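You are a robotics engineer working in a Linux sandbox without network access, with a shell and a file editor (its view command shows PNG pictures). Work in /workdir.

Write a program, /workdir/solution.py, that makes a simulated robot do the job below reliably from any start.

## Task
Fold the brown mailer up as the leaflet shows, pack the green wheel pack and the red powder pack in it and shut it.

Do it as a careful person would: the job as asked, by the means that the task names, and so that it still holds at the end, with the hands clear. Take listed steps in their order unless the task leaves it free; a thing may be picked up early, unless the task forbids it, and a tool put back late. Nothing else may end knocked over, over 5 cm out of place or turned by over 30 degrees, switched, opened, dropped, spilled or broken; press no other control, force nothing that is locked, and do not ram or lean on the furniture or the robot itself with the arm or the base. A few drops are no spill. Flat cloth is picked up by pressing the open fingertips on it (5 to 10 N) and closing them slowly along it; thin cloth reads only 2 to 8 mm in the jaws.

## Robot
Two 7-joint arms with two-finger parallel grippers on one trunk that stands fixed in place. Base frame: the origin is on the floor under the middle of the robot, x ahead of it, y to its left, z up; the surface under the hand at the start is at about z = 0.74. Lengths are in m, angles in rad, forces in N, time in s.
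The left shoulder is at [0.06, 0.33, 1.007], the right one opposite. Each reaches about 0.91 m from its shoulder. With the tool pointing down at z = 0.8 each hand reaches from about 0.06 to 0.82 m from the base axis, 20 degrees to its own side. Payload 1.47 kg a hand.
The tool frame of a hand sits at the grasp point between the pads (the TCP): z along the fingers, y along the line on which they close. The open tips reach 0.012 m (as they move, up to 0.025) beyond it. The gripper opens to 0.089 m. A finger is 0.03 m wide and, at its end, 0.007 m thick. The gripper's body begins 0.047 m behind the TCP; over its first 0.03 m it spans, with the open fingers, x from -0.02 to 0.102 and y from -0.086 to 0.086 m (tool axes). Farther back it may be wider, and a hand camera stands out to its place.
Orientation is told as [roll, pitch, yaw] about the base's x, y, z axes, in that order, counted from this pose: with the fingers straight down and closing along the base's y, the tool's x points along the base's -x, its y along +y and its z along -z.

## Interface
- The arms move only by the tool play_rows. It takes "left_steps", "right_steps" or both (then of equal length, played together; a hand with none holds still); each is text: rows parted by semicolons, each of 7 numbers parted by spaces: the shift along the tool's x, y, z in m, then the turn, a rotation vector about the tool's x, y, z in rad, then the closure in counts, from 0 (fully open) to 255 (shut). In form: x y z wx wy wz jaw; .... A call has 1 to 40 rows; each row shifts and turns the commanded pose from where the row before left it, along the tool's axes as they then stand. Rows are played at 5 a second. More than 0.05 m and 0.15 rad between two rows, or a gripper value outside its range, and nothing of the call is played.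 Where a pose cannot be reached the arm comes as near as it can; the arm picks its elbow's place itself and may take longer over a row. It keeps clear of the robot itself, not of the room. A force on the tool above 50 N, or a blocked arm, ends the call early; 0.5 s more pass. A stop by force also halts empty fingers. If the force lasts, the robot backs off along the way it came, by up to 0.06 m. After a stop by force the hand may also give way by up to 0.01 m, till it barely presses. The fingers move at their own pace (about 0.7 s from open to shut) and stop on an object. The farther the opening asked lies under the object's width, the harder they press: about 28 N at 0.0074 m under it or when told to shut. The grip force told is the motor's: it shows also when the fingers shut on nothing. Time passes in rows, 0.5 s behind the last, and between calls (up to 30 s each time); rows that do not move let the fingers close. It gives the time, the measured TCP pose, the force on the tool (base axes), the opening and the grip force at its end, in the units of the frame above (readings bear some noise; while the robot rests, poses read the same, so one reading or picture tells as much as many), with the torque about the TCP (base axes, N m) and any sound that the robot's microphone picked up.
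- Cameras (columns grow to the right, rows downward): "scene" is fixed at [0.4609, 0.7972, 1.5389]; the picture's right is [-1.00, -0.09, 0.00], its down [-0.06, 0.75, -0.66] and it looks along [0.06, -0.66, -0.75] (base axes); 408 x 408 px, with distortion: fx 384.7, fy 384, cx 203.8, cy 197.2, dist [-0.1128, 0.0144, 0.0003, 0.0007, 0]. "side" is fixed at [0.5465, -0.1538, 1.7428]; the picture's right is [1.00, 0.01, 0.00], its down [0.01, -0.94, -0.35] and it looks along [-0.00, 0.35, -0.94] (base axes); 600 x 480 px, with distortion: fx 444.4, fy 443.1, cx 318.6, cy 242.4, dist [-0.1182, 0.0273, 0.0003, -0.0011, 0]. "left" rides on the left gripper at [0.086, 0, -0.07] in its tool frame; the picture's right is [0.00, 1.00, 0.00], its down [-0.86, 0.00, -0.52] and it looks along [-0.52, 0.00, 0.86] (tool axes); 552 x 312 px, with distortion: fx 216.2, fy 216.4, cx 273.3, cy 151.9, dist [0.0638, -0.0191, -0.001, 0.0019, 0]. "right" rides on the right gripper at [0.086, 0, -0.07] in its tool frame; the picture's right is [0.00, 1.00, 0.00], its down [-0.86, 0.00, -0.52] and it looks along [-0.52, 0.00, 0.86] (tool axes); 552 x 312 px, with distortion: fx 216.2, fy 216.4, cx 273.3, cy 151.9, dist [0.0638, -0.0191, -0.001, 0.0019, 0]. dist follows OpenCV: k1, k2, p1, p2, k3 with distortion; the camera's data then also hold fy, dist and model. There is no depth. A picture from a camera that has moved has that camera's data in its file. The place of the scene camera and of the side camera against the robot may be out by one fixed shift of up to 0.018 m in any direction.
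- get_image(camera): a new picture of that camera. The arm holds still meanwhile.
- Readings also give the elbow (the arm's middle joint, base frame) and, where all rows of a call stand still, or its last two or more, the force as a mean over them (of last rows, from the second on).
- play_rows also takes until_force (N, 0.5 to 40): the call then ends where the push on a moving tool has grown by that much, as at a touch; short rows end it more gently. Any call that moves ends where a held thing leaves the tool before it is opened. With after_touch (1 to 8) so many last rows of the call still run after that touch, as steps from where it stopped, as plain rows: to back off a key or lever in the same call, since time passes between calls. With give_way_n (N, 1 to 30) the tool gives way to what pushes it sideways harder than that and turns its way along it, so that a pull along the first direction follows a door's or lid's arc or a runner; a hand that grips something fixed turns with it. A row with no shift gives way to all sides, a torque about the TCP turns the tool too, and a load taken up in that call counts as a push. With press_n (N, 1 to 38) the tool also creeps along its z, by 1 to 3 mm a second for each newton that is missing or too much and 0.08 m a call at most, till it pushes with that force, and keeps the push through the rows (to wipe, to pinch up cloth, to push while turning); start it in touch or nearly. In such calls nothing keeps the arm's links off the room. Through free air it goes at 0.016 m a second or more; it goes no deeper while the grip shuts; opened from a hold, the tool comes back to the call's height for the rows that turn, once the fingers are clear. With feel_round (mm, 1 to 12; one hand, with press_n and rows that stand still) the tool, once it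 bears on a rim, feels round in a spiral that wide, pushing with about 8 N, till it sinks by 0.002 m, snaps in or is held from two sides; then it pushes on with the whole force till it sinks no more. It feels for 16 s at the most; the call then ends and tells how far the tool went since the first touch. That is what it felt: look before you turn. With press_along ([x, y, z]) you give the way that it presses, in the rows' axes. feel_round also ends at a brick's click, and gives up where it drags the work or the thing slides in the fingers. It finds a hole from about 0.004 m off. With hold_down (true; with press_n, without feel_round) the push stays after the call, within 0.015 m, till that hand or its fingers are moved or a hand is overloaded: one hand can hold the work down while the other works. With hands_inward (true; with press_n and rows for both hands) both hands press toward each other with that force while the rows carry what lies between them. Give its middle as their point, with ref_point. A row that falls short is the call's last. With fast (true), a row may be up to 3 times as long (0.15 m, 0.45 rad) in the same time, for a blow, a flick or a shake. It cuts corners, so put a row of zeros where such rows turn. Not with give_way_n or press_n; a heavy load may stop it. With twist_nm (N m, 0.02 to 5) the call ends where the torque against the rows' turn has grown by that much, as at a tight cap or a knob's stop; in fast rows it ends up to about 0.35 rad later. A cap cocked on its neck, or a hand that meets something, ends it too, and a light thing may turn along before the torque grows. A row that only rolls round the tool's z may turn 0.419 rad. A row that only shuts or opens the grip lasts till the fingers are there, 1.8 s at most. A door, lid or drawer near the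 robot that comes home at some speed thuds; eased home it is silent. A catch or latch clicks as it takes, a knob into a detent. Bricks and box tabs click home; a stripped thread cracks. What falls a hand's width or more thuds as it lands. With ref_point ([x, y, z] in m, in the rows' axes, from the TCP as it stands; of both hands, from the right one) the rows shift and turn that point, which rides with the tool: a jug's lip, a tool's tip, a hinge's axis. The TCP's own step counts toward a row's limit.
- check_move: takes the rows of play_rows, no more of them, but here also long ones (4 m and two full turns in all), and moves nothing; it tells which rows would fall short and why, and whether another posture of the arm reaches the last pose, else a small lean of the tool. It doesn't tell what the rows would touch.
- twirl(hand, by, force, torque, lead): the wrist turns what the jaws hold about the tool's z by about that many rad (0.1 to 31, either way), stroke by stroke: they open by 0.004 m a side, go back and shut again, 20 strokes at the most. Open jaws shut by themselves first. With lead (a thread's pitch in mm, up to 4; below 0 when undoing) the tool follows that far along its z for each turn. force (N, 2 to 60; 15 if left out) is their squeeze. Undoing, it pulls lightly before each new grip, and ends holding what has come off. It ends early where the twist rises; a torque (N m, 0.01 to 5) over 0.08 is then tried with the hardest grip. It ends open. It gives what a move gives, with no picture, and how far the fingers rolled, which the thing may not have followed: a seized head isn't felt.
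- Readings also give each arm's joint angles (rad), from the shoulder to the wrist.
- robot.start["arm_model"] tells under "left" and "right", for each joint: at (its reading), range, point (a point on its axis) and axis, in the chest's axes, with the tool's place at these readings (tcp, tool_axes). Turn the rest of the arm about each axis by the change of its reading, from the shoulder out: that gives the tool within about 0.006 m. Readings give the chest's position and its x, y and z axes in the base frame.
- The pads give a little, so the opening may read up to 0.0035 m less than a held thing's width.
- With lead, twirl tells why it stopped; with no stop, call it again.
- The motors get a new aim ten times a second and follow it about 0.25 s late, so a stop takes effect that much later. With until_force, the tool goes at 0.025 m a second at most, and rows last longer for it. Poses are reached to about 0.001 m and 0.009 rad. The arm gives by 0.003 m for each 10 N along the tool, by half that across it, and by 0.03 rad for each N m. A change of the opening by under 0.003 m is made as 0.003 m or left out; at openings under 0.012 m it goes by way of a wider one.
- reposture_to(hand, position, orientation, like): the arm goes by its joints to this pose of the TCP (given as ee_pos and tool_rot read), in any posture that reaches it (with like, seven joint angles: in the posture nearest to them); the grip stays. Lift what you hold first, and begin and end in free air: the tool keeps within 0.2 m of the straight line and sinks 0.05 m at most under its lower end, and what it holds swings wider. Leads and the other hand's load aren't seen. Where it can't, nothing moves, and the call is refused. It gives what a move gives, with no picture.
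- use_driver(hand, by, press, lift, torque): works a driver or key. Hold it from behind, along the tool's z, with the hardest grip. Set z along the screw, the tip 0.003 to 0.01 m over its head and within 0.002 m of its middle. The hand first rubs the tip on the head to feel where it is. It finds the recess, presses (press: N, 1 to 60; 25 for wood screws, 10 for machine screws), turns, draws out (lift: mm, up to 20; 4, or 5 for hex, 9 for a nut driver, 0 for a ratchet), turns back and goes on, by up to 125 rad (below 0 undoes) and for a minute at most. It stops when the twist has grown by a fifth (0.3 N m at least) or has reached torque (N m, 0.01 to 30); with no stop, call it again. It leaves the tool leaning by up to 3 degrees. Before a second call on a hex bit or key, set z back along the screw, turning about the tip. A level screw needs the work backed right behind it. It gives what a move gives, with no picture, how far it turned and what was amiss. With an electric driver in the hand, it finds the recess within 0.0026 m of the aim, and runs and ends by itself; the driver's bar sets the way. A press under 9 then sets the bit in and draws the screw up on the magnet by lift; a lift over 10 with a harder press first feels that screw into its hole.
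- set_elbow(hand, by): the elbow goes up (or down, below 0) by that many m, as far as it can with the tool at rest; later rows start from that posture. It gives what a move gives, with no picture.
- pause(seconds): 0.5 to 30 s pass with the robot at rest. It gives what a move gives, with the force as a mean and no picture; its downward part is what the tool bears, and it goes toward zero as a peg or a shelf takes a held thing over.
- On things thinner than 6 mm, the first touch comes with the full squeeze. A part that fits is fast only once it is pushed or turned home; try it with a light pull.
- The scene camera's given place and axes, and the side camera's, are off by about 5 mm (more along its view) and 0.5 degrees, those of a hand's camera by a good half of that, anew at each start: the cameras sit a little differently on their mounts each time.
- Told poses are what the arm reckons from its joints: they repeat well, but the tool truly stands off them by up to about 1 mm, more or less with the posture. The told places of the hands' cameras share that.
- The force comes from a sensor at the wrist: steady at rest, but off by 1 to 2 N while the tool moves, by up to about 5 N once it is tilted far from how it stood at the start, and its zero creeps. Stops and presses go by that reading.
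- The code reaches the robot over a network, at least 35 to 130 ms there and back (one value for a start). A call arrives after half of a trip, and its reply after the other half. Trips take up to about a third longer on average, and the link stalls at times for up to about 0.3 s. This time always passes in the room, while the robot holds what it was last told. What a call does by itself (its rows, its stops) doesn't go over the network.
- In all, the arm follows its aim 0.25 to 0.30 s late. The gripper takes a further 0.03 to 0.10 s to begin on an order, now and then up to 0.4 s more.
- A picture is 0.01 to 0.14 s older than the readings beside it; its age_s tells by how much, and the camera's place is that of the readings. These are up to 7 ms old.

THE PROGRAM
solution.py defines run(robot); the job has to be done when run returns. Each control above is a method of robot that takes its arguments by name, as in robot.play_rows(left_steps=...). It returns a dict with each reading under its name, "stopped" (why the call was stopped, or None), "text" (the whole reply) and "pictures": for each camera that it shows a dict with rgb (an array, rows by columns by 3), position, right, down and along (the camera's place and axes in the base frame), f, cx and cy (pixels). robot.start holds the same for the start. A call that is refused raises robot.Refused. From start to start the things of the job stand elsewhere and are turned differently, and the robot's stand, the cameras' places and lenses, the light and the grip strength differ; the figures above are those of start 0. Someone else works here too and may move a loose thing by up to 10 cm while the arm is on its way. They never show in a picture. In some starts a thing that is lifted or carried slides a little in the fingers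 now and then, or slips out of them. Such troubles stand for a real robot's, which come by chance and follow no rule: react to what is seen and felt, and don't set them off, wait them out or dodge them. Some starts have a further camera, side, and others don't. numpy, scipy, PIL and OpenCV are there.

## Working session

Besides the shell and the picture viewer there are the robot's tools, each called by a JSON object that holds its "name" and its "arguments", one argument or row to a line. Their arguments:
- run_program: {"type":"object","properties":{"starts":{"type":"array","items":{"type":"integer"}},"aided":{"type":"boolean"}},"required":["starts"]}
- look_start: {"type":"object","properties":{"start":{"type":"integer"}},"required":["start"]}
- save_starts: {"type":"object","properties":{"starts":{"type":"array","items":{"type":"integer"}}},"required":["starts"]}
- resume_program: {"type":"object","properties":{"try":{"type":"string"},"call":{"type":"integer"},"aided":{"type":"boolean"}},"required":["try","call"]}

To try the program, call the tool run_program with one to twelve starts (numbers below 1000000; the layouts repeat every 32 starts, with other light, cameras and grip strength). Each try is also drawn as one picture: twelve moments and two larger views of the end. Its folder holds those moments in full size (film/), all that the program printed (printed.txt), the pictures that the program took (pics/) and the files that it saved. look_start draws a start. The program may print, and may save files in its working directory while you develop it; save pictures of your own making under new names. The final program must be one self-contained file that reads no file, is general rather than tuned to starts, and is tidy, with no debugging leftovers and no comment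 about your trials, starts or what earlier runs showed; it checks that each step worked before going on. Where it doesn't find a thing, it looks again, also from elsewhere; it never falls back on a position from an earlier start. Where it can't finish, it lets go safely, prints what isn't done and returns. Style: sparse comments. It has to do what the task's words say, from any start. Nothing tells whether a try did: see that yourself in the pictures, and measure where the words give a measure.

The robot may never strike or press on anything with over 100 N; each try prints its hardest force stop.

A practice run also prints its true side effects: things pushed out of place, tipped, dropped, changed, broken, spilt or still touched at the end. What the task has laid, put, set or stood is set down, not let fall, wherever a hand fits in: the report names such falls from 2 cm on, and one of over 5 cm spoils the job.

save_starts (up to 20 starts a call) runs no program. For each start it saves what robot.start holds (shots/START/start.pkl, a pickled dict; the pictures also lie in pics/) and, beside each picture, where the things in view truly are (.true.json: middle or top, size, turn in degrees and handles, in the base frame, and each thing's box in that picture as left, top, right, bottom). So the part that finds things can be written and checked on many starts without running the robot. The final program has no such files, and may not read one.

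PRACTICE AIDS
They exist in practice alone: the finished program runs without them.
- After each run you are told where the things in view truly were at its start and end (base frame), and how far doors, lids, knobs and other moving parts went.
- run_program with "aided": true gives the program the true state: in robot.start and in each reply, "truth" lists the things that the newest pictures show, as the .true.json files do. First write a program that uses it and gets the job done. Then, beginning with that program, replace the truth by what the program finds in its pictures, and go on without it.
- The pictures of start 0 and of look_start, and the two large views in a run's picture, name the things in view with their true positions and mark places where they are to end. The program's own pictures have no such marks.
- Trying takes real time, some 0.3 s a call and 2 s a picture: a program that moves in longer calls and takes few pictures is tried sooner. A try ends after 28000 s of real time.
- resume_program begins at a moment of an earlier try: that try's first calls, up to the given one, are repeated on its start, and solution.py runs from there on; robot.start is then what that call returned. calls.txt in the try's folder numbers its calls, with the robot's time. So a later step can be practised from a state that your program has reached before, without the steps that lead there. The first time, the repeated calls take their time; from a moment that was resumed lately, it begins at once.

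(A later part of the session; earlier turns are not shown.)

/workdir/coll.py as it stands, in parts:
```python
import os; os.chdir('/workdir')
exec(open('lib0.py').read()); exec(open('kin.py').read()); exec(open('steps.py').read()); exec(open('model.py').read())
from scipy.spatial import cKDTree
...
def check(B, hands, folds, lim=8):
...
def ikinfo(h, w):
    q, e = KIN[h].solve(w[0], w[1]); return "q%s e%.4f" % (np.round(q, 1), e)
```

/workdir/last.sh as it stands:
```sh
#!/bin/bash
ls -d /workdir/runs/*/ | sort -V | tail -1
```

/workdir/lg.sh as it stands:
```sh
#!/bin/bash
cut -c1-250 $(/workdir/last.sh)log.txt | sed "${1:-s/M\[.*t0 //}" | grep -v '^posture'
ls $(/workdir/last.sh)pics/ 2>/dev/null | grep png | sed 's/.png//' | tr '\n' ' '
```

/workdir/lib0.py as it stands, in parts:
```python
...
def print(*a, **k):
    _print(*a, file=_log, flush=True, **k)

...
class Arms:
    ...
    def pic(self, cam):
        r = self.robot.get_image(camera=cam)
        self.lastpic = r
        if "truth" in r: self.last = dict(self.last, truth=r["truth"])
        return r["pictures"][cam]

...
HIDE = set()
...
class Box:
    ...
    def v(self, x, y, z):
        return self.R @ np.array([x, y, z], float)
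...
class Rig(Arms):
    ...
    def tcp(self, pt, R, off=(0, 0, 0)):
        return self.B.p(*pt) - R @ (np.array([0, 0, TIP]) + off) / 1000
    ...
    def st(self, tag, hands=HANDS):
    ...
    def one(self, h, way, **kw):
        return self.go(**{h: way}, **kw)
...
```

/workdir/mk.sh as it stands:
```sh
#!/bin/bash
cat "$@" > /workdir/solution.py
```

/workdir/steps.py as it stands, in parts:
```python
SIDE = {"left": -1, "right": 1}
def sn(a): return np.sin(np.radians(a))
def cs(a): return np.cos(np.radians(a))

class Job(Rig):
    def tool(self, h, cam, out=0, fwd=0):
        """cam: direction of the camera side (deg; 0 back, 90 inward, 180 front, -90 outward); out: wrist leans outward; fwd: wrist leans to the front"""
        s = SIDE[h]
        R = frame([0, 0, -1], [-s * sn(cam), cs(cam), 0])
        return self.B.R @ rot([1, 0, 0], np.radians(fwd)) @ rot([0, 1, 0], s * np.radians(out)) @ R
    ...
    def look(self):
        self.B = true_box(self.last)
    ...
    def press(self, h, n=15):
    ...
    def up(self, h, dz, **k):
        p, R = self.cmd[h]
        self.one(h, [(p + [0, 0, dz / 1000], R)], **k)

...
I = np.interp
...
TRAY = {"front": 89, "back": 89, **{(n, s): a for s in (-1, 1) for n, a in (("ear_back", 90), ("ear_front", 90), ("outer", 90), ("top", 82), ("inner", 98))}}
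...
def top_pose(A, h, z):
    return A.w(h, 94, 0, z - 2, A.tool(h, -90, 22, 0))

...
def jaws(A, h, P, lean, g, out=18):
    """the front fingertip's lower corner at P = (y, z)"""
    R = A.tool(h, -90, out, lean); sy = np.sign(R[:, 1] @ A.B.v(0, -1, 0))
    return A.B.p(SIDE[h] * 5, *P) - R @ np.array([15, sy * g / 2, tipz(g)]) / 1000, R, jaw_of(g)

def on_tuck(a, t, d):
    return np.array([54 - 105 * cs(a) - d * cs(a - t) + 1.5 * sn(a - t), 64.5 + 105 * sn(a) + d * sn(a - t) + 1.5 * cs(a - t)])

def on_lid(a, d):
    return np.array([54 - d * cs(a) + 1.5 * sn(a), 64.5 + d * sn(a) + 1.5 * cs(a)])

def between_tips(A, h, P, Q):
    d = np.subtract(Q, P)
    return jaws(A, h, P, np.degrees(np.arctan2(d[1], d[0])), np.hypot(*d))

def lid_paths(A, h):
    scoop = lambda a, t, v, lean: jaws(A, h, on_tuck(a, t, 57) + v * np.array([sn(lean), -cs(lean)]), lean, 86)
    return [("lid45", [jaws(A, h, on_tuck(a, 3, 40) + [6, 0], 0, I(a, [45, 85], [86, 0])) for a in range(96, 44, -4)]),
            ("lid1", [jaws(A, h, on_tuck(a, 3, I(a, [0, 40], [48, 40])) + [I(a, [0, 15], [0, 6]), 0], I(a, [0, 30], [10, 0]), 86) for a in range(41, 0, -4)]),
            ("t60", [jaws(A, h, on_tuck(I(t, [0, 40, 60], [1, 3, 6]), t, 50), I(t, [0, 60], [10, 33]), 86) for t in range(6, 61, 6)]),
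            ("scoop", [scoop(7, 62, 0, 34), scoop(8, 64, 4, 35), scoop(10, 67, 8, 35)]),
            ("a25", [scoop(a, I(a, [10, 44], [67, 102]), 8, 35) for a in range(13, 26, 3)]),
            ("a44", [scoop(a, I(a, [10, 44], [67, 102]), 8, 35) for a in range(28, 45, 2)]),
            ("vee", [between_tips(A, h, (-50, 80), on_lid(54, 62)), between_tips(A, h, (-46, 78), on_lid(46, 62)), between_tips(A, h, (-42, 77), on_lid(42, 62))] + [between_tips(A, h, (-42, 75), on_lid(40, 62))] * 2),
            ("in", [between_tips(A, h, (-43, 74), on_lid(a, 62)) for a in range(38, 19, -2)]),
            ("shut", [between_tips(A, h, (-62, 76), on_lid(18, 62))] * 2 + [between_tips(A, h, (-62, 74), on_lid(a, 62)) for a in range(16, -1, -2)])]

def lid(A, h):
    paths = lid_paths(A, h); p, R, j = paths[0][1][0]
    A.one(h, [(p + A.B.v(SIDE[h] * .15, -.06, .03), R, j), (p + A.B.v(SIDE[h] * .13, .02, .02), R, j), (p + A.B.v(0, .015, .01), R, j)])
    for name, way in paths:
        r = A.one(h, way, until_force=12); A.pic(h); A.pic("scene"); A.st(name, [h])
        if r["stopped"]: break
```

```bash
cd /workdir && ./lg.sh 's/xxx//'
```

```text
start      t=387 l[-200.6  -12.8  150.1] F[-0.5 -0.1  0.1] r[200.2 -20.  149.7] F[-0.2  0.5  0.5] | M[0.507, -0.001, 0.741] y-84.0 t0 B~89 LID=-1 lw=-1 rw=6
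grip       t=397 r[273.9  36.8   6.6] F[0.3 0.8 0.2] w42.1 oF[-0.5 -0.2 -0.3] | M[0.507, -0.001, 0.741] y-84.0 t0 B~89 F=89 LID=-1 lw=-1 rw=6
lifted     t=398 r[274.5  35.9 109.5] F[ 0.3  0.9 -0.4] w42.1 oF[-0.4  0.2 -0.4] | M[0.507, -0.001, 0.741] y-84.0 t0 B~89 F=89 LID=-1 lw=-1 rw=6
down       t=406 r[17.1  3.2  9.6] F[-0.4  0.8  0.5] w42.1 oF[-0.6 -0.  -0.2] | M[0.507, -0.001, 0.741] y-84.0 t0 F=89 B=89 LID=-1 rw=6
open       t=407 r[17.1  3.1  9.6] F[-0.3  0.5  0.3] w49.1 oF[-0.7  0.2 -0.3] | M[0.507, -0.001, 0.741] y-84.0 t0 F=89 B=89 LID=-1 rw=6
up         t=409 r[ 15.9 -14.8  99.3] F[0.4 0.6 0.1] w49.1 oF[-0.6 -0.1 -0.3] | M[0.507, -0.001, 0.741] y-84.0 t0 F=89 B=89 LID=-1 rw=6
{'green wheel pack': array([-302.4,  123.1,   10. ]), 'red powder pack': array([16.4,  3.4, 12. ])}
shoved     t=414 r[ 9.9  4.2 12.3] F[-0.1  0.6  0.2] oF[-0.3  0.  -0.3] | M[0.507, -0.002, 0.741] y-84.0 t0 F=89 B=89 LID=-1 lw=-1 rw=6
{'green wheel pack': array([-302.4,  123.1,   10. ]), 'red powder pack': array([43.6,  3.8, 12. ])}
grip       t=425 l[-303.   123.3    5.8] F[-0.1  0.3 -0.1] w47.2 oF[-0.2  0.7  0.5] | M[0.507, -0.002, 0.741] y-84.0 t0 B~89 F=89 LID=-1 lw=-1 rw=6
lifted     t=427 l[-302.2  122.7  109. ] F[ 0.1  0.1 -0.2] w47.2 oF[-0.2  0.8  0.4] | M[0.507, -0.002, 0.741] y-84.0 t0 B~89 F=89 LID=-1 lw=-1 rw=6
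down       t=437 l[-17.3   2.6   9.1] F[-0.4  0.  -0.2] w47.2 oF[-0.2  0.5  0.4] | M[0.508, -0.002, 0.741] y-84.0 t0 F=89 B=89 LID=-1 lw=-1 rw=6
open       t=439 l[-16.9   3.5   8.7] F[-0.8 -0.1 -0.5] w55.4 oF[0.2 0.6 0.3] | M[0.508, -0.002, 0.741] y-84.0 t0 F=89 B=89 LID=-1 lw=-1 rw=6
up         t=440 l[-16.5 -15.4  98.8] F[-0.7  0.3 -0.6] w55.4 oF[0.2 0.9 0.3] | M[0.508, -0.002, 0.741] y-84.0 t0 F=89 B=89 LID=-1 lw=-1 rw=6
{'green wheel pack': array([-15.8,   2.6,  13. ]), 'red powder pack': array([47.6,  3.4, 12. ])}
pinch      t=458 l[-32.3 -54.1  47.8] F[-0.2 -0.5  0.1] w3.1 oF[0.1 1.3 0. ] | M[0.508, -0.001, 0.742] y-84.0 t0 F=90 B=89 LID=-1 lw=-1
w48        t=462 r[116.3  27.7 110.1] F[ 1.9  1.9 -0.6] oF[-3.2 -1.6  0.3] | M[0.508, -0.001, 0.743] y-84.0 t1 F=91 B=91 LID=4 lw=-1 rw=42
w90        t=464 r[ 87.6  11.8 110.2] F[1.8 1.8 0. ] oF[-2.4 -0.9 -0.6] | M[0.507, -0.001, 0.742] y-84.0 t0 F=91 B=91 LID=4 rw=91
w156       t=468 r[ 48.7  37.7 108.5] F[1.4 0.2 1.1] oF[-1.8  0.7 -0.4] | M[0.508, -0.001, 0.742] y-84.0 t0 B~89 F=90 LID=-3 rw=156
free       t=482 r[169.  -70.7 130.4] F[0.6 0.9 0.3] oF[-0.9  0.5 -0.6] | M[0.508, -0.001, 0.742] y-84.0 t0 F=90 B=89 LID=-1 lw=-1 rw=93
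pinch      t=489 r[ 32.2 -53.8  48.3] F[0.2 1.1 1.3] w2.7 oF[-0.6  0.2 -0.4] | M[0.508, -0.001, 0.742] y-84.0 t0 F=90 B=89 LID=-1 lw=-1 rw=93
w48        t=494 l[-114.6   27.6  110.3] F[-2.   1.9 -1.3] oF[ 1.1 -0.7  1. ] | M[0.507, -0.001, 0.742] y-84.0 t0 F=90 B=90 lw=48 rw=92
w90        t=496 l[-87.6  11.8 110.5] F[-2.8  0.9 -0.8] oF[1.5 0.2 1.1] | M[0.508, -0.001, 0.742] y-84.0 t0 B~90 F=90 LID=2 lw=92 rw=93
w156       t=499 l[-48.1  37.  107.8] F[-1.8 -1.  -0.6] oF[1.  1.9 0.9] | M[0.509, -0.002, 0.741] y-85.0 t0 B~90 F=90 LID=-4 lw=155
free       t=513 l[-168.4  -70.9  130.3] F[-0.9  0.1 -0.6] oF[0.3 1.1 0.2] | M[0.508, -0.001, 0.742] y-84.0 t0 F=90 B=89 LID=-1 lw=92 rw=93
moved      t=517 l[-201.2 -147.7  130.5] F[-0.8 -0.1 -0.7] r[ 31.1 -53.7  48.5] F[-0.  -0.1  1.2] w2.7 | M[0.57, 0.0, 0.742] y-90.0 t0 F=90 B=89 LID=-1 lw=92 rw=93
{'green wheel pack': array([-17. ,   2.1,  13. ]), 'red powder pack': array([46. ,  2.7, 12. ])}
   press [-9.3 -3.  22. ]
   press [-3.2 -0.9 20.7]
   press [-2.4 -1.  20.3]
   press [-1.1 -0.9 20.8]
hold       t=531 r[94.3  2.2 60.7] F[ 0.9  0.2 21.4] oF[-1.2 -0.2 -0.7] | M[0.571, 0.001, 0.741] y-89.0 t0 F=90 B=89 LID=-1 lw=92 rw=93
lid45      t=540 l[ 11.3   2.6 169.2] F[-0.6  0.4  0.6] w79.2 oF[ 0.8 -0.1 21.3] | M[0.571, 0.001, 0.741] y-89.0 t0 F=90 B=91 LID=40 TUCK=5 lw=92 rw=93
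lid1       t=546 l[ 13.2 -54.7  67.5] F[-1.5 -0.2  0.3] w86.6 oF[ 0.9 -0.2 21.5] | M[0.571, 0.001, 0.741] y-89.0 t0 F=90 B=91 LID=88 TUCK=4 lw=92 rw=93
t60        t=549 l[ 13.9 -44.6  53.3] F[-2.  -4.7  0.8] ERR3.0 w87.7 oF[ 0.   0.8 20.2] | M[0.571, 0.001, 0.741] y-89.0 t0 F=91 B=91 LID=86 TUCK=48 lw=92 rw=93
scoop      t=550 l[ 14.2 -42.   49.7] F[-2.1 -5.5  3.6] ERR3.6 oF[ 0.6  0.8 20.8] | M[0.571, 0.001, 0.741] y-89.0 t0 F=91 B=91 LID=86 TUCK=55 lw=92 rw=93
a25        t=552 l[ 13.3 -31.   74.6] F[-1.2 -2.5  0.1] w87.0 oF[ 0.9  0.5 21.2] | M[0.572, 0.001, 0.741] y-90.0 t0 F=91 B=89 LID=88 TUCK=40 lw=92 rw=93
a44        t=555 l[ 13.2  -9.4 103.4] F[-1.2 -0.9  0.5] w86.6 oF[ 0.6  0.7 21. ] | M[0.572, 0.001, 0.741] y-90.0 t0 F=91 B=90 LID=81 TUCK=28 lw=92 rw=93
vee        t=557 l[ 11.4 -17.5  92.5] F[-0.5  0.1  0.7] w59.3 oF[ 0.6  0.8 21. ] | M[0.572, 0.001, 0.741] y-90.0 t0 F=91 B=91 LID=85 TUCK=26 lw=92 rw=93
in         t=560 l[  9.2 -24.7  84. ] F[-0.7  0.2  0.3] w42.9 oF[ 0.7  0.7 20.7] | M[0.572, 0.001, 0.741] y-90.0 t0 F=91 B=91 LID=86 TUCK=26 lw=92 rw=93
shut       t=564 l[  9.9 -34.2  74. ] F[-0.3  0.2  3.6] ERR1.6 w56.2 oF[ 0.6  0.7 20.9] | M[0.572, 0.001, 0.741] y-90.0 t0 F=91 B=91 LID=87 TUCK=26 lw=92 rw=93
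227_right 229_scene 232_right 237_right 243_right 247_right 249_scene 252_left 257_left 263_left 265_scene 271_right 273_right 276_right 280_right 287_left 289_left 291_left 295_left 298_scene 309_left 310_scene 312_left 313_scene 315_left 316_scene 318_left 319_scene 321_left 322_scene 324_left 325_scene 327_left 328_scene 330_left 331_scene 333_left 334_scene 
```

```bash
cd /workdir
grep -n "" runs/046_start4/calls.txt | sed -n '255,275p'
python3 - <<'E'
s=open('steps.py').read()
a=s.index('def lid_paths'); b=s.index('def lid(')
s=s[:a]+'''def hook(A, h, a, t, v, gap=3):
    T = on_tuck(a, t, 57)
    for lean in np.arange(0, 40, .5):
        P = T + v * np.array([sn(lean), -cs(lean)]); Q = P + 86 * np.array([cs(lean), sn(lean)]) - [54, 64.5]
        if Q @ [sn(a), cs(a)] > 1.5 + gap: break
    return jaws(A, h, P, lean, 86)

def lid_paths(A, h):
    T = lambda a: I(a, [4, 15, 25, 35, 42], [38, 48, 60, 76, 100])
    return [("lid45", [jaws(A, h, on_tuck(a, 3, 40) + [6, 0], 0, I(a, [45, 85], [86, 0])) for a in range(96, 44, -4)]),
            ("lid1", [jaws(A, h, on_tuck(a, 3, I(a, [0, 40], [48, 40])) + [I(a, [0, 15], [0, 6]), 0], I(a, [0, 30], [10, 0]), 86) for a in range(41, 0, -4)]),
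            ("t42", [jaws(A, h, on_tuck(I(t, [0, 40], [1, 2]), t, 50), I(t, [0, 42], [10, 25]), 86) for t in range(6, 43, 6)]),
            ("over", [jaws(A, h, on_tuck(2, 42, 57), 26, 86), jaws(A, h, on_tuck(2, 42, 62), 28, 86), hook(A, h, 4, 36, 10)]),
            ("a15", [hook(A, h, a, T(a), 10) for a in range(6, 17, 2)]),
            ("a30", [hook(A, h, a, T(a), 10) for a in range(18, 31, 2)]),
            ("a42", [hook(A, h, a, T(a), 9) for a in range(32, 43, 1)]),
            ("vee", [between_tips(A, h, (-50, 77), on_lid(46, 40)), between_tips(A, h, (-46, 77), on_lid(44, 52)), between_tips(A, h, (-42, 76), on_lid(42, 62))] + [between_tips(A, h, (-42, 75), on_lid(40, 62))] * 2),
            ("in", [between_tips(A, h, (-43, 74), on_lid(a, 62)) for a in range(38, 19, -2)]),
            ("shut", [between_tips(A, h, (-62, 76), on_lid(18, 62))] * 2 + [between_tips(A, h, (-62, 74), on_lid(a, 62)) for a in range(16, -1, -2)])]

'''+s[b:]
open('steps.py','w').write(s)
E
cat > t3.py <<'E'
exec(open('/workdir/coll.py').read())
A.B=Box(.57,0,-np.pi/2)
hold=top_pose(A,"right",65)
W={**TRAY,("wing",-1):90,("wing",1):90}
for (n,way),(a,t) in zip(lid_paths(A,"left"),((48,3),(1,3),(2,42),(4,36),(16,49),(30,68),(42,100),(40,112),(20,112),(0,90))):
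    w=way[-1]
    print(n,w[2],[c for c in check(A.B,[w,hold],{**W,"lid":90-a,"tuck":t}) if c[0]!='1'],ikinfo("left",w), np.degrees(np.arcsin(abs(w[1][2,1]))).round())
E
python3 t3.py
cat > exp/e27.py <<'E'
def run(robot):
    A = Job(robot); A.look(); HIDE.update("lfe rfe lbe rbe lo ro lt rt li ri".split())
    lid(A, "left"); A.up("left", 80); A.last = A.robot.pause(seconds=5); A.pic("left"); A.pic("scene"); A.st("end")
E
./mk.sh lib0.py kin.py steps.py exp/e27.py
```

```text
255:255 526.7 s play_rows
256:256 528.1 s play_rows
257:257 529.5 s play_rows
258:258 530.9 s play_rows
259:259 534.9 s play_rows
260:260 540.1 s play_rows
261:261 540.1 s get_image
262:262 540.2 s get_image
263:263 546.4 s play_rows
264:264 546.5 s get_image
265:265 546.5 s get_image
266:266 549.1 s play_rows
267:267 549.2 s get_image
268:268 549.3 s get_image
269:269 550.5 s play_rows
270:270 550.6 s get_image
271:271 550.7 s get_image
272:272 552.4 s play_rows
273:273 552.4 s get_image
274:274 552.5 s get_image
275:275 554.9 s play_rows
lid45 27 ['0tip-1-tuck -1'] q[0.5 0.4 0.  1.7 0.3 0.9 1.9] e0.0000 0.0
lid1 8 ['0tip-1-tuck -1'] q[0.6 0.3 0.  2.1 0.4 0.4 1.8] e0.0000 10.0
t42 8 ['0tip-1-tuck -1', '0tip+1-lid 4'] q[ 0.6  0.4  0.   2.3  0.1 -0.1  2.1] e0.0000 25.0
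over 8 ['0tip-1-tuck 1', '0tip+1-lid 2'] q[ 0.7  0.4 -0.1  2.4 -0.  -0.2  2.2] e0.0000 28.0
a15 8 ['0tip-1-tuck 1', '0tip+1-lid 2'] q[ 0.6  0.3  0.1  2.3  0.2 -0.   2. ] e0.0000 24.0
a30 8 ['0tip-1-tuck 1', '0tip+1-lid 2'] q[0.6 0.3 0.  2.2 0.3 0.2 1.8] e0.0000 18.0
a42 8 ['0tip-1-tuck 1', '0tip+1-lid 2', '0body-lid 3', '0body-tuck 3', '0cam-lid 5', '0cam-wingL 6'] q[ 0.6  0.4 -0.   2.   0.4  0.5  1.8] e0.0000 9.0
vee 88 ['0tip-1-tuck 0', '0tip+1-lid -1'] q[ 0.7  0.3 -0.2  2.3 -0.1 -0.1  2.2] e0.0000 32.0
in 136 ['0tip-1-lid 8', '0tip-1-tuck -1', '0tip+1-lid -1'] q[0.6 0.3 0.  2.2 0.3 0.2 1.8] e0.0000 18.0
shut 98 ['0tip+1-lid -1'] q[0.5 0.5 0.  1.8 0.4 0.9 1.8] e0.0000 8.0
```

```bash
cd /workdir && sed -i 's/for lean in np.arange(0, 40, .5):/for lean in np.arange(20, 40, .5):/; s/hook(A, h, a, T(a), 9) for a in range(32, 43, 1)/hook(A, h, a, T(a), 8) for a in range(32, 43, 1)/' steps.py && ./mk.sh lib0.py kin.py steps.py exp/e27.py
```

```text
(no output)
```

{"name": "resume_program", "arguments": {
  "try": "046_start4",
  "call": 258,
  "aided": true
}}

```text
start 4: the program ran to its end; ended at 573 s after 35 calls; force stops 0; side effects: ml box right roll is still touched; picture: runs/047_start4/film.png
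truly, at the start (base frame, m): brown mailer middle [0.547, 0.012, 0.741], turned -104.0 degrees; green wheel pack middle [0.6, 0.312, 0.75], turned -20.0 degrees; brown mailer inside top [0.551, 0.011, 0.743], turned -104.0 degrees; red powder pack middle [0.57, -0.27, 0.749], turned 171.0 degrees; brown mailer left front ear middle [0.492, 0.133, 0.741], turned to -0.0 degrees (shut 90.0, open 0.0); brown mailer left inner wall middle [0.593, 0.19, 0.741], turned to 0.0 degrees (shut 90.0, open 0.0); brown mailer left wall top middle [0.584, 0.157, 0.741], turned to 0.0 degrees (shut 90.0, open 0.0); brown mailer left outer wall middle [0.576, 0.123, 0.741], turned to -0.0 degrees (shut 90.0, open 0.0); brown mailer front wall middle [0.465, 0.033, 0.741], turned to 0.0 degrees (shut 90.0, open 0.0); brown mailer left back ear middle [0.655, 0.092, 0.741], turned to 0.0 degrees (shut 90.0, open 0.0); brown mailer right front ear middle [0.44, -0.068, 0.741], turned to -0.0 degrees (shut 90.0, open 0.0); brown mailer right inner wall middle [0.502, -0.166, 0.741], turned to 0.0 degrees (shut 90.0, open 0.0); brown mailer right wall top middle [0.51, -0.133, 0.741], turned to 0.0 degrees (shut 90.0, open 0.0); brown mailer right outer wall middle [0.519, -0.099, 0.741], turned to -0.0 degrees (shut 90.0, open 0.0); brown mailer back wall middle [0.63, -0.009, 0.741], turned to -0.0 degrees (shut 90.0, open 0.0); brown mailer left lid wing middle [0.735, 0.062, 0.741], turned to 0.0 degrees (shut 90.0, open 0.0)
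truly, at the end (base frame, m): brown mailer middle [0.571, 0.001, 0.741], turned -89.0 degrees; green wheel pack middle [0.573, 0.017, 0.753], turned -180.0 degrees; red powder pack middle [0.575, -0.046, 0.752], turned -180.0 degrees; brown mailer right wall top middle [0.572, -0.079, 0.805], turned to 82.8 degrees (shut 90.0, open 0.0); brown mailer right lid wing middle [0.569, -0.07, 0.816], turned to 92.6 degrees (shut 90.0, open 0.0); brown mailer tuck flap middle [0.513, 0.0, 0.875], turned to 17.0 degrees (shut 90.0, open 0.0); brown mailer right outer wall middle [0.572, -0.082, 0.773], turned to 89.9 degrees (shut 90.0, open 0.0); brown mailer lid middle [0.582, 0.001, 0.835], turned to 53.4 degrees (shut 90.0, open 0.0); brown mailer left lid wing middle [0.567, 0.072, 0.816], turned to 92.4 degrees (shut 90.0, open 0.0); brown mailer back wall middle [0.625, 0.002, 0.773], turned to 90.8 degrees (shut 90.0, open 0.0); brown mailer front wall middle [0.518, 0.0, 0.773], turned to 90.6 degrees (shut 90.0, open 0.0); brown mailer left wall top middle [0.57, 0.081, 0.805], turned to 81.9 degrees (shut 90.0, open 0.0); brown mailer left inner wall middle [0.57, 0.077, 0.774], turned to 97.4 degrees (shut 90.0, open 0.0); brown mailer left outer wall middle [0.57, 0.084, 0.773], turned to 89.6 degrees (shut 90.0, open 0.0); mailer leaflet middle [0.959, 0.148, 0.873], turned -73.0 degrees
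truly, parts that move: brown mailer left front ear turns from 90 (shut) to 0 (open) degrees: -0 at the start, -0 to 89.5 on the way, 89.5 at the end; brown mailer left inner wall turns from 90 (shut) to 0 (open) degrees: 0 at the start, 0 to 97.5 on the way, 97.4 at the end; brown mailer left wall top turns from 90 (shut) to 0 (open) degrees: 0 at the start, 0 to 81.9 on the way, 81.9 at the end; brown mailer left outer wall turns from 90 (shut) to 0 (open) degrees: -0 at the start, -0 to 89.6 on the way, 89.6 at the end; brown mailer front wall turns from 90 (shut) to 0 (open) degrees: 0 at the start, 0 to 91.2 on the way, 90.6 at the end; brown mailer left back ear turns from 90 (shut) to 0 (open) degrees: 0 at the start, 0 to 89.5 on the way, 89.5 at the end; brown mailer right front ear turns from 90 (shut) to 0 (open) degrees: -0 at the start, -0 to -0 on the way, -0 at the end; brown mailer right inner wall turns from 90 (shut) to 0 (open) degrees: 0 at the start, 0 to 96.7 on the way, 96.5 at the end
```

```bash
cd /workdir && ./lg.sh 's/xxx//'
```

```text
lid45      t=540 l[ 10.9   2.8 169.6] F[-1.3  0.5  1. ] ERR1.5 w80.0 oF[ 0.9 -0.3 21.6] | M[0.571, 0.001, 0.741] y-89.0 t0 F=90 B=91 LID=40 TUCK=4 lw=92 rw=93
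lid1       t=546 l[ 13.  -53.5  67.7] F[-1.3 -0.3  0.5] w86.6 oF[ 0.7 -0.5 21.7] | M[0.571, 0.001, 0.741] y-89.0 t0 B~91 F=90 LID=88 TUCK=4 lw=92 rw=93
t42        t=549 l[ 13.5 -49.5  52.4] F[-0.9 -1.9  3.6] ERR2.3 w87.0 oF[ 1.  -0.3 21.7] | M[0.571, 0.001, 0.741] y-89.0 t0 B~91 F=91 LID=87 TUCK=37 lw=92 rw=93
over       t=550 l[ 13.6 -55.3  50.5] F[-0.2 -1.8  2.4] ERR1.5 w87.4 oF[ 0.7 -0.  21.4] | M[0.571, 0.001, 0.741] y-89.0 t0 B~91 F=91 LID=87 TUCK=37 lw=92 rw=93
a15        t=552 l[ 12.5 -48.9  66.7] F[-1.1 -0.7 -0.2] w86.6 oF[ 1.  -0.2 21.7] | M[0.571, 0.001, 0.741] y-89.0 t0 B~91 F=91 LID=87 TUCK=23 lw=92 rw=93
a30        t=555 l[ 12.7 -36.7  82.5] F[-1.   0.1  0.2] w86.2 oF[ 0.8  0.1 21.3] | M[0.571, 0.001, 0.741] y-89.0 t0 F=91 B=91 LID=82 TUCK=20 lw=92 rw=93
a42        t=558 l[ 12.4 -10.8  88.4] F[-1.  -0.8  0.5] w86.6 oF[ 1.  -0.  21.2] | M[0.571, 0.001, 0.741] y-89.0 t0 F=91 B=91 LID=82 TUCK=18 lw=92 rw=93
vee        t=560 l[ 10.  -18.5  92. ] F[-1.1  0.7  0.5] w59.3 oF[ 0.6  0.2 21. ] | M[0.571, 0.001, 0.741] y-89.0 t0 F=91 B=91 LID=85 TUCK=17 lw=92 rw=93
in         t=563 l[ 10.2 -25.4  85.2] F[-0.9 -0.2  0.8] w42.5 oF[ 0.7  0.4 21.3] | M[0.571, 0.001, 0.741] y-89.0 t0 F=91 B=91 LID=85 TUCK=17 lw=92 rw=93
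shut       t=566 l[ 10.1 -34.3  73.6] F[-0.  -0.5  2.3] w55.8 oF[ 0.6  0.6 21.2] | M[0.571, 0.001, 0.741] y-89.0 t0 F=91 B=91 LID=88 TUCK=17 lw=92 rw=93
end        t=573 l[ 10.1 -34.9 151.9] F[-0.6  0.1 -0.3] w55.8 r[95.4  0.9 60.7] F[ 0.5  0.5 21.2] | M[0.571, 0.001, 0.741] y-89.0 t0 F=91 B=91 LID=53 TUCK=17 lw=92 rw=93
312_left 313_scene 315_left 316_scene 318_left 319_scene 321_left 322_scene 324_left 325_scene 327_left 328_scene 330_left 331_scene 333_left 334_scene 336_left 337_scene 339_left 340_scene 343_left 344_scene 
```

```bash
cd /workdir && python3 - <<'E'
s=open('steps.py').read()
s=s.replace("for lean in np.arange(20, 40, .5):","for lean in np.arange(I(t, [70, 100], [0, 20]), 40, .5):").replace("def hook(A, h, a, t, v, gap=3):","def hook(A, h, a, t, v, gap=1):")
a=s.index('            ("t42"'); b=s.index('            ("vee"')
s=s[:a]+'''            ("t50", [jaws(A, h, on_tuck(I(t, [0, 40, 54], [1, 2, 4]), t, 50), I(t, [0, 54], [10, 30]), 86) for t in range(6, 55, 6)]),
            ("over", [jaws(A, h, on_tuck(4, 50, 60), 31, 86), jaws(A, h, on_tuck(4, 36, 72), 28, 86), hook(A, h, 10, 18, 10, 1, 9), hook(A, h, 10, 18, 10, 1, 6)]),
            ("t30", [hook(A, h, 10, 18, 10, 1, 3)] + [hook(A, h, T(t), t, 10) for t in range(18, 35, 4)]),
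            ("t55", [hook(A, h, T(t), t, 10) for t in range(38, 56, 3)]),
            ("t80", [hook(A, h, T(t), t, 9) for t in range(59, 81, 3)]),
            ("t100", [hook(A, h, T(t), t, 8) for t in range(82, 101, 2)]),
'''+s[b:]
s=s.replace("T = lambda a: I(a, [4, 15, 25, 35, 42], [38, 48, 60, 76, 100])","T = lambda t: I(t, [18, 42, 55, 70, 88, 100], [10, 13, 17, 25, 35, 42])")
s=s.replace("v, gap=1):\n    T = on_tuck(a, t, 57)","v, gap=1, extra=0):\n    T = on_tuck(a, t, 57 + extra)")
open('steps.py','w').write(s)
E
./mk.sh lib0.py kin.py steps.py exp/e27.py
```

```text
(no output)
```

{"name": "resume_program", "arguments": {
  "try": "046_start4",
  "call": 258,
  "aided": true
}}

```text
start 4: the program ran to its end; ended at 576 s after 39 calls; force stops 0; side effects: ml box right side is still touched; ml box right roll is still touched; picture: runs/048_start4/film.png
truly, at the start (base frame, m): brown mailer middle [0.547, 0.012, 0.741], turned -104.0 degrees; green wheel pack middle [0.6, 0.312, 0.75], turned -20.0 degrees; brown mailer inside top [0.551, 0.011, 0.743], turned -104.0 degrees; red powder pack middle [0.57, -0.27, 0.749], turned 171.0 degrees; brown mailer left front ear middle [0.492, 0.133, 0.741], turned to -0.0 degrees (shut 90.0, open 0.0); brown mailer left inner wall middle [0.593, 0.19, 0.741], turned to 0.0 degrees (shut 90.0, open 0.0); brown mailer left wall top middle [0.584, 0.157, 0.741], turned to 0.0 degrees (shut 90.0, open 0.0); brown mailer left outer wall middle [0.576, 0.123, 0.741], turned to -0.0 degrees (shut 90.0, open 0.0); brown mailer front wall middle [0.465, 0.033, 0.741], turned to 0.0 degrees (shut 90.0, open 0.0); brown mailer left back ear middle [0.655, 0.092, 0.741], turned to 0.0 degrees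 (shut 90.0, open 0.0); brown mailer right front ear middle [0.44, -0.068, 0.741], turned to -0.0 degrees (shut 90.0, open 0.0); brown mailer right inner wall middle [0.502, -0.166, 0.741], turned to 0.0 degrees (shut 90.0, open 0.0); brown mailer right wall top middle [0.51, -0.133, 0.741], turned to 0.0 degrees (shut 90.0, open 0.0); brown mailer right outer wall middle [0.519, -0.099, 0.741], turned to -0.0 degrees (shut 90.0, open 0.0); brown mailer back wall middle [0.63, -0.009, 0.741], turned to -0.0 degrees (shut 90.0, open 0.0); brown mailer left lid wing middle [0.735, 0.062, 0.741], turned to 0.0 degrees (shut 90.0, open 0.0)
truly, at the end (base frame, m): brown mailer middle [0.574, 0.002, 0.741], turned -91.0 degrees; green wheel pack middle [0.576, 0.018, 0.753], turned 179.0 degrees; brown mailer inside top [0.578, 0.002, 0.743], turned -91.0 degrees; red powder pack middle [0.576, -0.045, 0.752], turned 179.0 degrees; brown mailer tuck flap middle [0.54, 0.003, 0.898], turned to -36.6 degrees (shut 90.0, open 0.0); brown mailer right wall top middle [0.572, -0.078, 0.805], turned to 82.9 degrees (shut 90.0, open 0.0); brown mailer right lid wing middle [0.571, -0.069, 0.82], turned to 92.6 degrees (shut 90.0, open 0.0); brown mailer right outer wall middle [0.572, -0.081, 0.773], turned to 89.8 degrees (shut 90.0, open 0.0); brown mailer lid middle [0.588, 0.002, 0.838], turned to 51.3 degrees (shut 90.0, open 0.0); brown mailer left lid wing middle [0.574, 0.073, 0.82], turned to 92.4 degrees (shut 90.0, open 0.0); brown mailer back wall middle [0.628, 0.001, 0.773], turned to 89.6 degrees (shut 90.0, open 0.0); brown mailer front wall middle [0.52, 0.003, 0.773], turned to 90.5 degrees (shut 90.0, open 0.0); brown mailer left wall top middle [0.576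, 0.082, 0.805], turned to 82.1 degrees (shut 90.0, open 0.0); brown mailer left inner wall middle [0.575, 0.078, 0.774], turned to 97.2 degrees (shut 90.0, open 0.0); brown mailer left outer wall middle [0.576, 0.086, 0.773], turned to 89.6 degrees (shut 90.0, open 0.0); mailer leaflet middle [0.959, 0.148, 0.873], turned -73.0 degrees
truly, parts that move: brown mailer left front ear turns from 90 (shut) to 0 (open) degrees: -0 at the start, -0 to 89.5 on the way, 89.5 at the end; brown mailer left inner wall turns from 90 (shut) to 0 (open) degrees: 0 at the start, 0 to 97.5 on the way, 97.2 at the end; brown mailer left wall top turns from 90 (shut) to 0 (open) degrees: 0 at the start, 0 to 82.1 on the way, 82.1 at the end; brown mailer left outer wall turns from 90 (shut) to 0 (open) degrees: -0 at the start, -0 to 89.6 on the way, 89.6 at the end; brown mailer front wall turns from 90 (shut) to 0 (open) degrees: 0 at the start, 0 to 91.2 on the way, 90.5 at the end; brown mailer left back ear turns from 90 (shut) to 0 (open) degrees: 0 at the start, 0 to 89.5 on the way, 89.5 at the end; brown mailer right front ear turns from 90 (shut) to 0 (open) degrees: -0 at the start, -0 to 89.5 on the way, 89.5 at the end; brown mailer right inner wall turns from 90 (shut) to 0 (open) degrees: 0 at the start, 0 to 96.6 on the way, 96.4 at the end
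```

```bash
cd /workdir && ./lg.sh 's/M\[.*t0 //; s/lw=.*//'
```

```text
lid45      t=540 l[ 11.8   3.1 168.6] F[-1.1  0.4  1.1] w79.2 oF[ 1.  -0.5 21.9] | F=90 B=91 LID=40 TUCK=5 
lid1       t=546 l[ 13.2 -54.6  67.6] F[-1.   0.1  0.5] w86.6 oF[ 0.5  0.2 21. ] | B~91 F=90 LID=88 TUCK=4 
t50        t=548 l[ 13.  -45.6  51.3] F[-2.5 -4.   2.4] ERR1.5 w87.7 oF[ 0.1  0.6 20.5] | B~91 F=91 LID=86 TUCK=46 
over       t=551 l[ 12.6 -65.8  68.1] F[-0.2 -0.2  0.4] w86.6 oF[ 0.6  0.2 21. ] | F=91 B=91 LID=77 TUCK=20 
t30        t=553 l[ 12.5 -56.1  64.6] F[-1.4 -0.2  0.8] w86.6 oF[ 0.4  0.5 20.6] | B~91 F=91 LID=74 TUCK=20 
t55        t=555 l[ 12.  -47.2  64.1] F[-1.3 -0.3  0.6] w86.6 oF[ 0.5  0.6 21. ] | B~91 F=91 LID=70 TUCK=20 
t80        t=558 l[ 12.2 -30.7  75.5] F[-2.1 -5.1  2.8] ERR1.6 w87.4 oF[ 0.8  0.7 21.2] | B~86 F=91 LID=63 TUCK=31 
t100       t=560 l[ 12.  -12.6  88.6] F[-3.6 -4.9  1.7] ERR2.1 w87.7 oF[ 0.7  1.8 20.8] | F=91 B=85 LID=52 TUCK=50 
vee        t=563 l[  9.8 -14.1  94.8] F[-0.8  3.4  1.5] ERR4.7 w64.7 oF[ 0.8  0.1 21.3] | F=91 B=91 LID=43 TUCK=64 
in         t=565 l[ 10.5 -20.2  95.7] F[-2.2 -1.2 12. ] ERR11.3 w73.7 oF[ 0.6  0.5 20.8] | F=91 B=90 LID=45 TUCK=49 
shut       t=569 l[ 10.9 -34.6  74.9] F[-0.2 -1.9  4. ] ERR2.6 w56.2 oF[ 0.7  0.9 21.1] | F=91 B=89 LID=86 TUCK=-76 
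  >> ['stopped in row 2 (left hand): the held thing left the tool; the commanded pose is now the measured one']
end        t=576 l[  9.8 -34.9 152.6] F[-0.5  0.1 -0.3] w54.2 r[95.1  1.1 60.2] F[ 0.9  1.1 20.6] | F=90 B=90 LID=51 TUCK=-37 
312_left 313_scene 315_left 316_scene 318_left 319_scene 321_left 322_scene 324_left 325_scene 327_left 328_scene 330_left 331_scene 333_left 334_scene 336_left 337_scene 339_left 340_scene 342_left 343_scene 347_left 348_scene 
```

```bash
cd /workdir
python3 - <<'E'
s=open('steps.py').read()
a=s.index('def lid_paths')
s=s[:a]+'''def heel(A, h, P, lean=0):
    """shut fingers, the back edge of their tip at P = (y, z)"""
    R = A.tool(h, 0, 8, lean)
    return A.tcp((SIDE[h] * 8, *P), R, [15, 0, 0]), R, 255

def fold_paths(A, h):
    T = lambda t: I(t, [44, 64, 78, 88, 98, 115, 132], [3, 11, 20, 30, 39, 44, 48])
    edge = lambda t: heel(A, h, on_tuck(T(t), t, 57) - [0, 10], I(t, [90, 132], [0, 10]))
    return [("lid45", [heel(A, h, on_tuck(a, 3, 40) + [30, 0]) for a in range(96, 44, -4)]),
            ("lid1", [heel(A, h, on_tuck(a, 3, 40) + [I(a, [0, 45], [0, 30]) if 0 else 30, 0]) for a in range(41, 0, -4)]),
            ("down", [heel(A, h, (-62, 67.5)), heel(A, h, (-91, 64)), heel(A, h, (-93, 21))]),
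            ("t64", [edge(t) for t in range(44, 65, 4)]),
            ("t88", [edge(t) for t in range(66, 89, 2)]),
            ("t110", [edge(t) for t in range(90, 111, 2)]),
            ("t132", [edge(t) for t in range(114, 133, 3)]),
            ("dwell", [edge(132)] * 39),
            ("free", [heel(A, h, P, 5) for P in ((-50, 78), (-75, 85), (-100, 95), (-105, 165))])]

def tuck_paths(A, h):
    T = lambda t: I(t, [70, 85, 100], [32, 35, 42])
    return [("over", [jaws(A, h, (-90, 150), 0, 86), jaws(A, h, (-88, 110), 8, 86), hook(A, h, 32, 70, 8, 0, 5)]),
            ("t85", [hook(A, h, T(t), t, 8, 0) for t in range(70, 86, 3)]),
            ("t100", [hook(A, h, T(t), t, 8, 0) for t in range(88, 101, 2)]),
            ("vee", [between_tips(A, h, (-50, 77), on_lid(44, 45)), between_tips(A, h, (-46, 77), on_lid(43, 54)), between_tips(A, h, (-42, 76), on_lid(41, 62))] + [between_tips(A, h, (-42, 75), on_lid(39, 62))] * 2),
            ("in", [between_tips(A, h, (-43, 74), on_lid(a, 62)) for a in range(37, 19, -2)]),
            ("shut", [between_tips(A, h, (-62, 76), on_lid(18, 62))] * 2 + [between_tips(A, h, (-62, 74), on_lid(a, 62)) for a in range(16, -3, -2)])]

def follow(A, h, paths):
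    for name, way in paths:
        r = A.one(h, way, until_force=12); A.pic(h); A.pic("scene"); A.st(name, [h])
        if r["stopped"]: break

def lid(A, h):
    paths = fold_paths(A, h); p, R, j = paths[0][1][0]
    A.one(h, [(p + A.B.v(SIDE[h] * .19, -.12, 0), R, j), (p + A.B.v(SIDE[h] * .15, .01, .01), R, j), (p + A.B.v(0, .01, .01), R, j)])
    follow(A, h, paths)
    paths = tuck_paths(A, h); p, R, j = paths[0][1][0]
    A.one(h, [(p + [0, 0, .03], R, j)])
    follow(A, h, paths)
'''
s=s.replace("[I(a, [0, 45], [0, 30]) if 0 else 30, 0]","[30, 0]")
open('steps.py','w').write(s)
E
cat > t3.py <<'E'
exec(open('/workdir/coll.py').read())
A.B=Box(.57,0,-np.pi/2)
hold=top_pose(A,"right",65)
W={**TRAY,("wing",-1):90,("wing",1):90}
print(ikinfo("left",fold_paths(A,"left")[0][1][0]))
for (n,way),(a,t) in zip(fold_paths(A,"left")+tuck_paths(A,"left"),((48,3),(1,3),(2,44),(11,64),(30,88),(42,110),(48,132),(48,132),(40,75),(32,75),(35,85),(42,100),(39,112),(20,112),(0,90))):
    w=way[-1]
    print(n,w[2],[c for c in check(A.B,[w,hold],{**W,"lid":90-a,"tuck":t}) if c[0]!='1'],ikinfo("left",w), np.degrees(np.arcsin(abs(w[1][2,1]))).round())
E
python3 t3.py;./mk.sh lib0.py kin.py steps.py exp/e27.py
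```

```text
q[ 0.5  0.7 -0.   1.   0.1  1.3  0.4] e0.0000
lid45 255 ['0tip-1-tuck -1', '0tip+1-tuck -1'] q[ 0.5  0.3 -0.   1.7  0.1  1.   0.5] e0.0000 8.0
lid1 255 ['0tip-1-front 5', '0tip-1-tuck -1', '0tip+1-front 6', '0tip+1-tuck -1'] q[ 0.6  0.4 -0.   2.   0.2  0.7  0.5] e0.0000 8.0
down 255 ['0tip-1-tuck -1', '0tip+1-tuck -1'] q[ 0.6  0.4 -0.   2.1  0.2  0.5  0.5] e0.0000 8.0
t64 255 ['0tip-1-tuck 0', '0tip+1-tuck 0'] q[ 0.6  0.4 -0.   2.1  0.2  0.6  0.5] e0.0000 8.0
t88 255 ['0tip-1-tuck 1', '0tip+1-tuck 1'] q[ 0.6  0.3 -0.   2.1  0.2  0.7  0.5] e0.0000 8.0
t110 255 ['0tip-1-front 6', '0tip-1-tuck 2', '0tip+1-front 8', '0tip+1-tuck 2'] q[ 0.6  0.3 -0.   2.1  0.1  0.6  0.5] e0.0000 8.0
t132 255 ['0tip-1-front 5', '0tip-1-tuck 3', '0link-1-tuck 7', '0tip+1-front 6', '0tip+1-tuck 3'] q[0.6 0.4 0.  2.1 0.  0.5 0.6] e0.0000 8.0
dwell 255 ['0tip-1-front 5', '0tip-1-tuck 3', '0link-1-tuck 7', '0tip+1-front 6', '0tip+1-tuck 3'] q[0.6 0.4 0.  2.1 0.  0.5 0.6] e0.0000 8.0
free 255 [] q[ 0.7  0.  -0.   2.2  0.1  0.8  0.6] e0.0000 8.0
over 8 ['0tip-1-tuck 8', '0tip+1-lid -1'] q[0.6 0.3 0.  2.2 0.3 0.2 1.8] e0.0000 17.0
t85 8 ['0tip-1-tuck 1', '0tip+1-lid -1', '0cam-lid 7'] q[0.6 0.4 0.  2.1 0.4 0.4 1.8] e0.0000 13.0
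t100 8 ['0tip-1-tuck 1', '0cam-lid 7'] q[0.6 0.3 0.  2.1 0.3 0.2 1.8] e0.0000 20.0
vee 91 ['0tip-1-tuck -1', '0tip+1-lid -1'] q[ 0.7  0.3 -0.1  2.3 -0.1 -0.1  2.2] e0.0000 31.0
in 134 ['0tip-1-tuck -1', '0tip+1-lid -0'] q[0.6 0.3 0.  2.2 0.3 0.2 1.8] e0.0000 20.0
shut 97 ['0tip+1-lid -1'] q[0.5 0.5 0.  1.7 0.5 0.9 1.8] e0.0000 11.0
```

```bash
cd /workdir && python3 - <<'E'
s=open('steps.py').read()
s=s.replace("heel(A, h, on_tuck(a, 3, 40) + [30, 0]) for a in range(41, 0, -4)","heel(A, h, on_tuck(a, 3, I(a, [0, 40], [54, 40])) + [30, 0]) for a in range(41, 4, -4)")
s=s.replace("[heel(A, h, (-62, 67.5)), heel(A, h, (-91, 64)), heel(A, h, (-93, 21))]","[heel(A, h, (-91, 66)), heel(A, h, (-93, 21))]")
open('steps.py','w').write(s)
E
./mk.sh lib0.py kin.py steps.py exp/e27.py
```

```text
(no output)
```

{"name": "resume_program", "arguments": {
  "try": "046_start4",
  "call": 258,
  "aided": true
}}

```text
start 4: the program ran to its end; ended at 601 s after 48 calls; force stops 0; side effects: ml box lid is still touched; ml box flap is still touched; picture: runs/049_start4/film.png
truly, at the start (base frame, m): brown mailer middle [0.547, 0.012, 0.741], turned -104.0 degrees; green wheel pack middle [0.6, 0.312, 0.75], turned -20.0 degrees; brown mailer inside top [0.551, 0.011, 0.743], turned -104.0 degrees; red powder pack middle [0.57, -0.27, 0.749], turned 171.0 degrees; brown mailer left front ear middle [0.492, 0.133, 0.741], turned to -0.0 degrees (shut 90.0, open 0.0); brown mailer left inner wall middle [0.593, 0.19, 0.741], turned to 0.0 degrees (shut 90.0, open 0.0); brown mailer left wall top middle [0.584, 0.157, 0.741], turned to 0.0 degrees (shut 90.0, open 0.0); brown mailer left outer wall middle [0.576, 0.123, 0.741], turned to -0.0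 degrees (shut 90.0, open 0.0); brown mailer front wall middle [0.465, 0.033, 0.741], turned to 0.0 degrees (shut 90.0, open 0.0); brown mailer left back ear middle [0.655, 0.092, 0.741], turned to 0.0 degrees (shut 90.0, open 0.0); brown mailer right front ear middle [0.44, -0.068, 0.741], turned to -0.0 degrees (shut 90.0, open 0.0); brown mailer right inner wall middle [0.502, -0.166, 0.741], turned to 0.0 degrees (shut 90.0, open 0.0); brown mailer right wall top middle [0.51, -0.133, 0.741], turned to 0.0 degrees (shut 90.0, open 0.0); brown mailer right outer wall middle [0.519, -0.099, 0.741], turned to -0.0 degrees (shut 90.0, open 0.0); brown mailer back wall middle [0.63, -0.009, 0.741], turned to -0.0 degrees (shut 90.0, open 0.0); brown mailer left lid wing middle [0.735, 0.062, 0.741], turned to 0.0 degrees (shut 90.0, open 0.0)
truly, at the end (base frame, m): brown mailer middle [0.549, 0.009, 0.812], turned -85.0 degrees; green wheel pack middle [0.553, 0.02, 0.825], turned -173.0 degrees; brown mailer inside top [0.553, 0.009, 0.814], turned -85.0 degrees; red powder pack middle [0.559, -0.042, 0.818], turned -176.0 degrees; brown mailer tuck flap middle [0.547, -0.005, 0.945], turned to 132.6 degrees (shut 90.0, open 0.0); brown mailer lid middle [0.58, 0.0, 0.924], turned to 23.2 degrees (shut 90.0, open 0.0); brown mailer right outer wall middle [0.556, -0.077, 0.835], turned to 89.6 degrees (shut 90.0, open 0.0); brown mailer right inner wall middle [0.555, -0.07, 0.837], turned to 96.4 degrees (shut 90.0, open 0.0); brown mailer right front ear middle [0.526, -0.076, 0.833], turned to 89.5 degrees (shut 90.0, open 0.0); brown mailer left lid wing middle [0.553, 0.07, 0.921], turned to 92.3 degrees (shut 90.0, open 0.0); brown mailer right lid wing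 middle [0.565, -0.071, 0.907], turned to 92.5 degrees (shut 90.0, open 0.0); brown mailer right wall top middle [0.555, -0.077, 0.867], turned to 82.9 degrees (shut 90.0, open 0.0); brown mailer left wall top middle [0.541, 0.082, 0.883], turned to 82.0 degrees (shut 90.0, open 0.0); brown mailer back wall middle [0.602, 0.01, 0.845], turned to 90.1 degrees (shut 90.0, open 0.0); brown mailer front wall middle [0.495, 0.001, 0.841], turned to 90.5 degrees (shut 90.0, open 0.0); brown mailer left inner wall middle [0.542, 0.081, 0.852], turned to 97.3 degrees (shut 90.0, open 0.0)
truly, parts that move: brown mailer left front ear turns from 90 (shut) to 0 (open) degrees: -0 at the start, -0 to 89.5 on the way, 89.5 at the end; brown mailer left inner wall turns from 90 (shut) to 0 (open) degrees: 0 at the start, 0 to 97.5 on the way, 97.3 at the end; brown mailer left wall top turns from 90 (shut) to 0 (open) degrees: 0 at the start, 0 to 82 on the way, 82 at the end; brown mailer left outer wall turns from 90 (shut) to 0 (open) degrees: -0 at the start, -0 to 89.6 on the way, 89.6 at the end; brown mailer front wall turns from 90 (shut) to 0 (open) degrees: 0 at the start, 0 to 91 on the way, 90.5 at the end; brown mailer left back ear turns from 90 (shut) to 0 (open) degrees: 0 at the start, 0 to 89.5 on the way, 89.5 at the end; brown mailer right front ear turns from 90 (shut) to 0 (open) degrees: -0 at the start, -0 to 89.5 on the way, 89.5 at the end; brown mailer right inner wall turns from 90 (shut) to 0 (open) degrees: 0 at the start, 0 to 96.6 on the way, 96.4 at the end
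```

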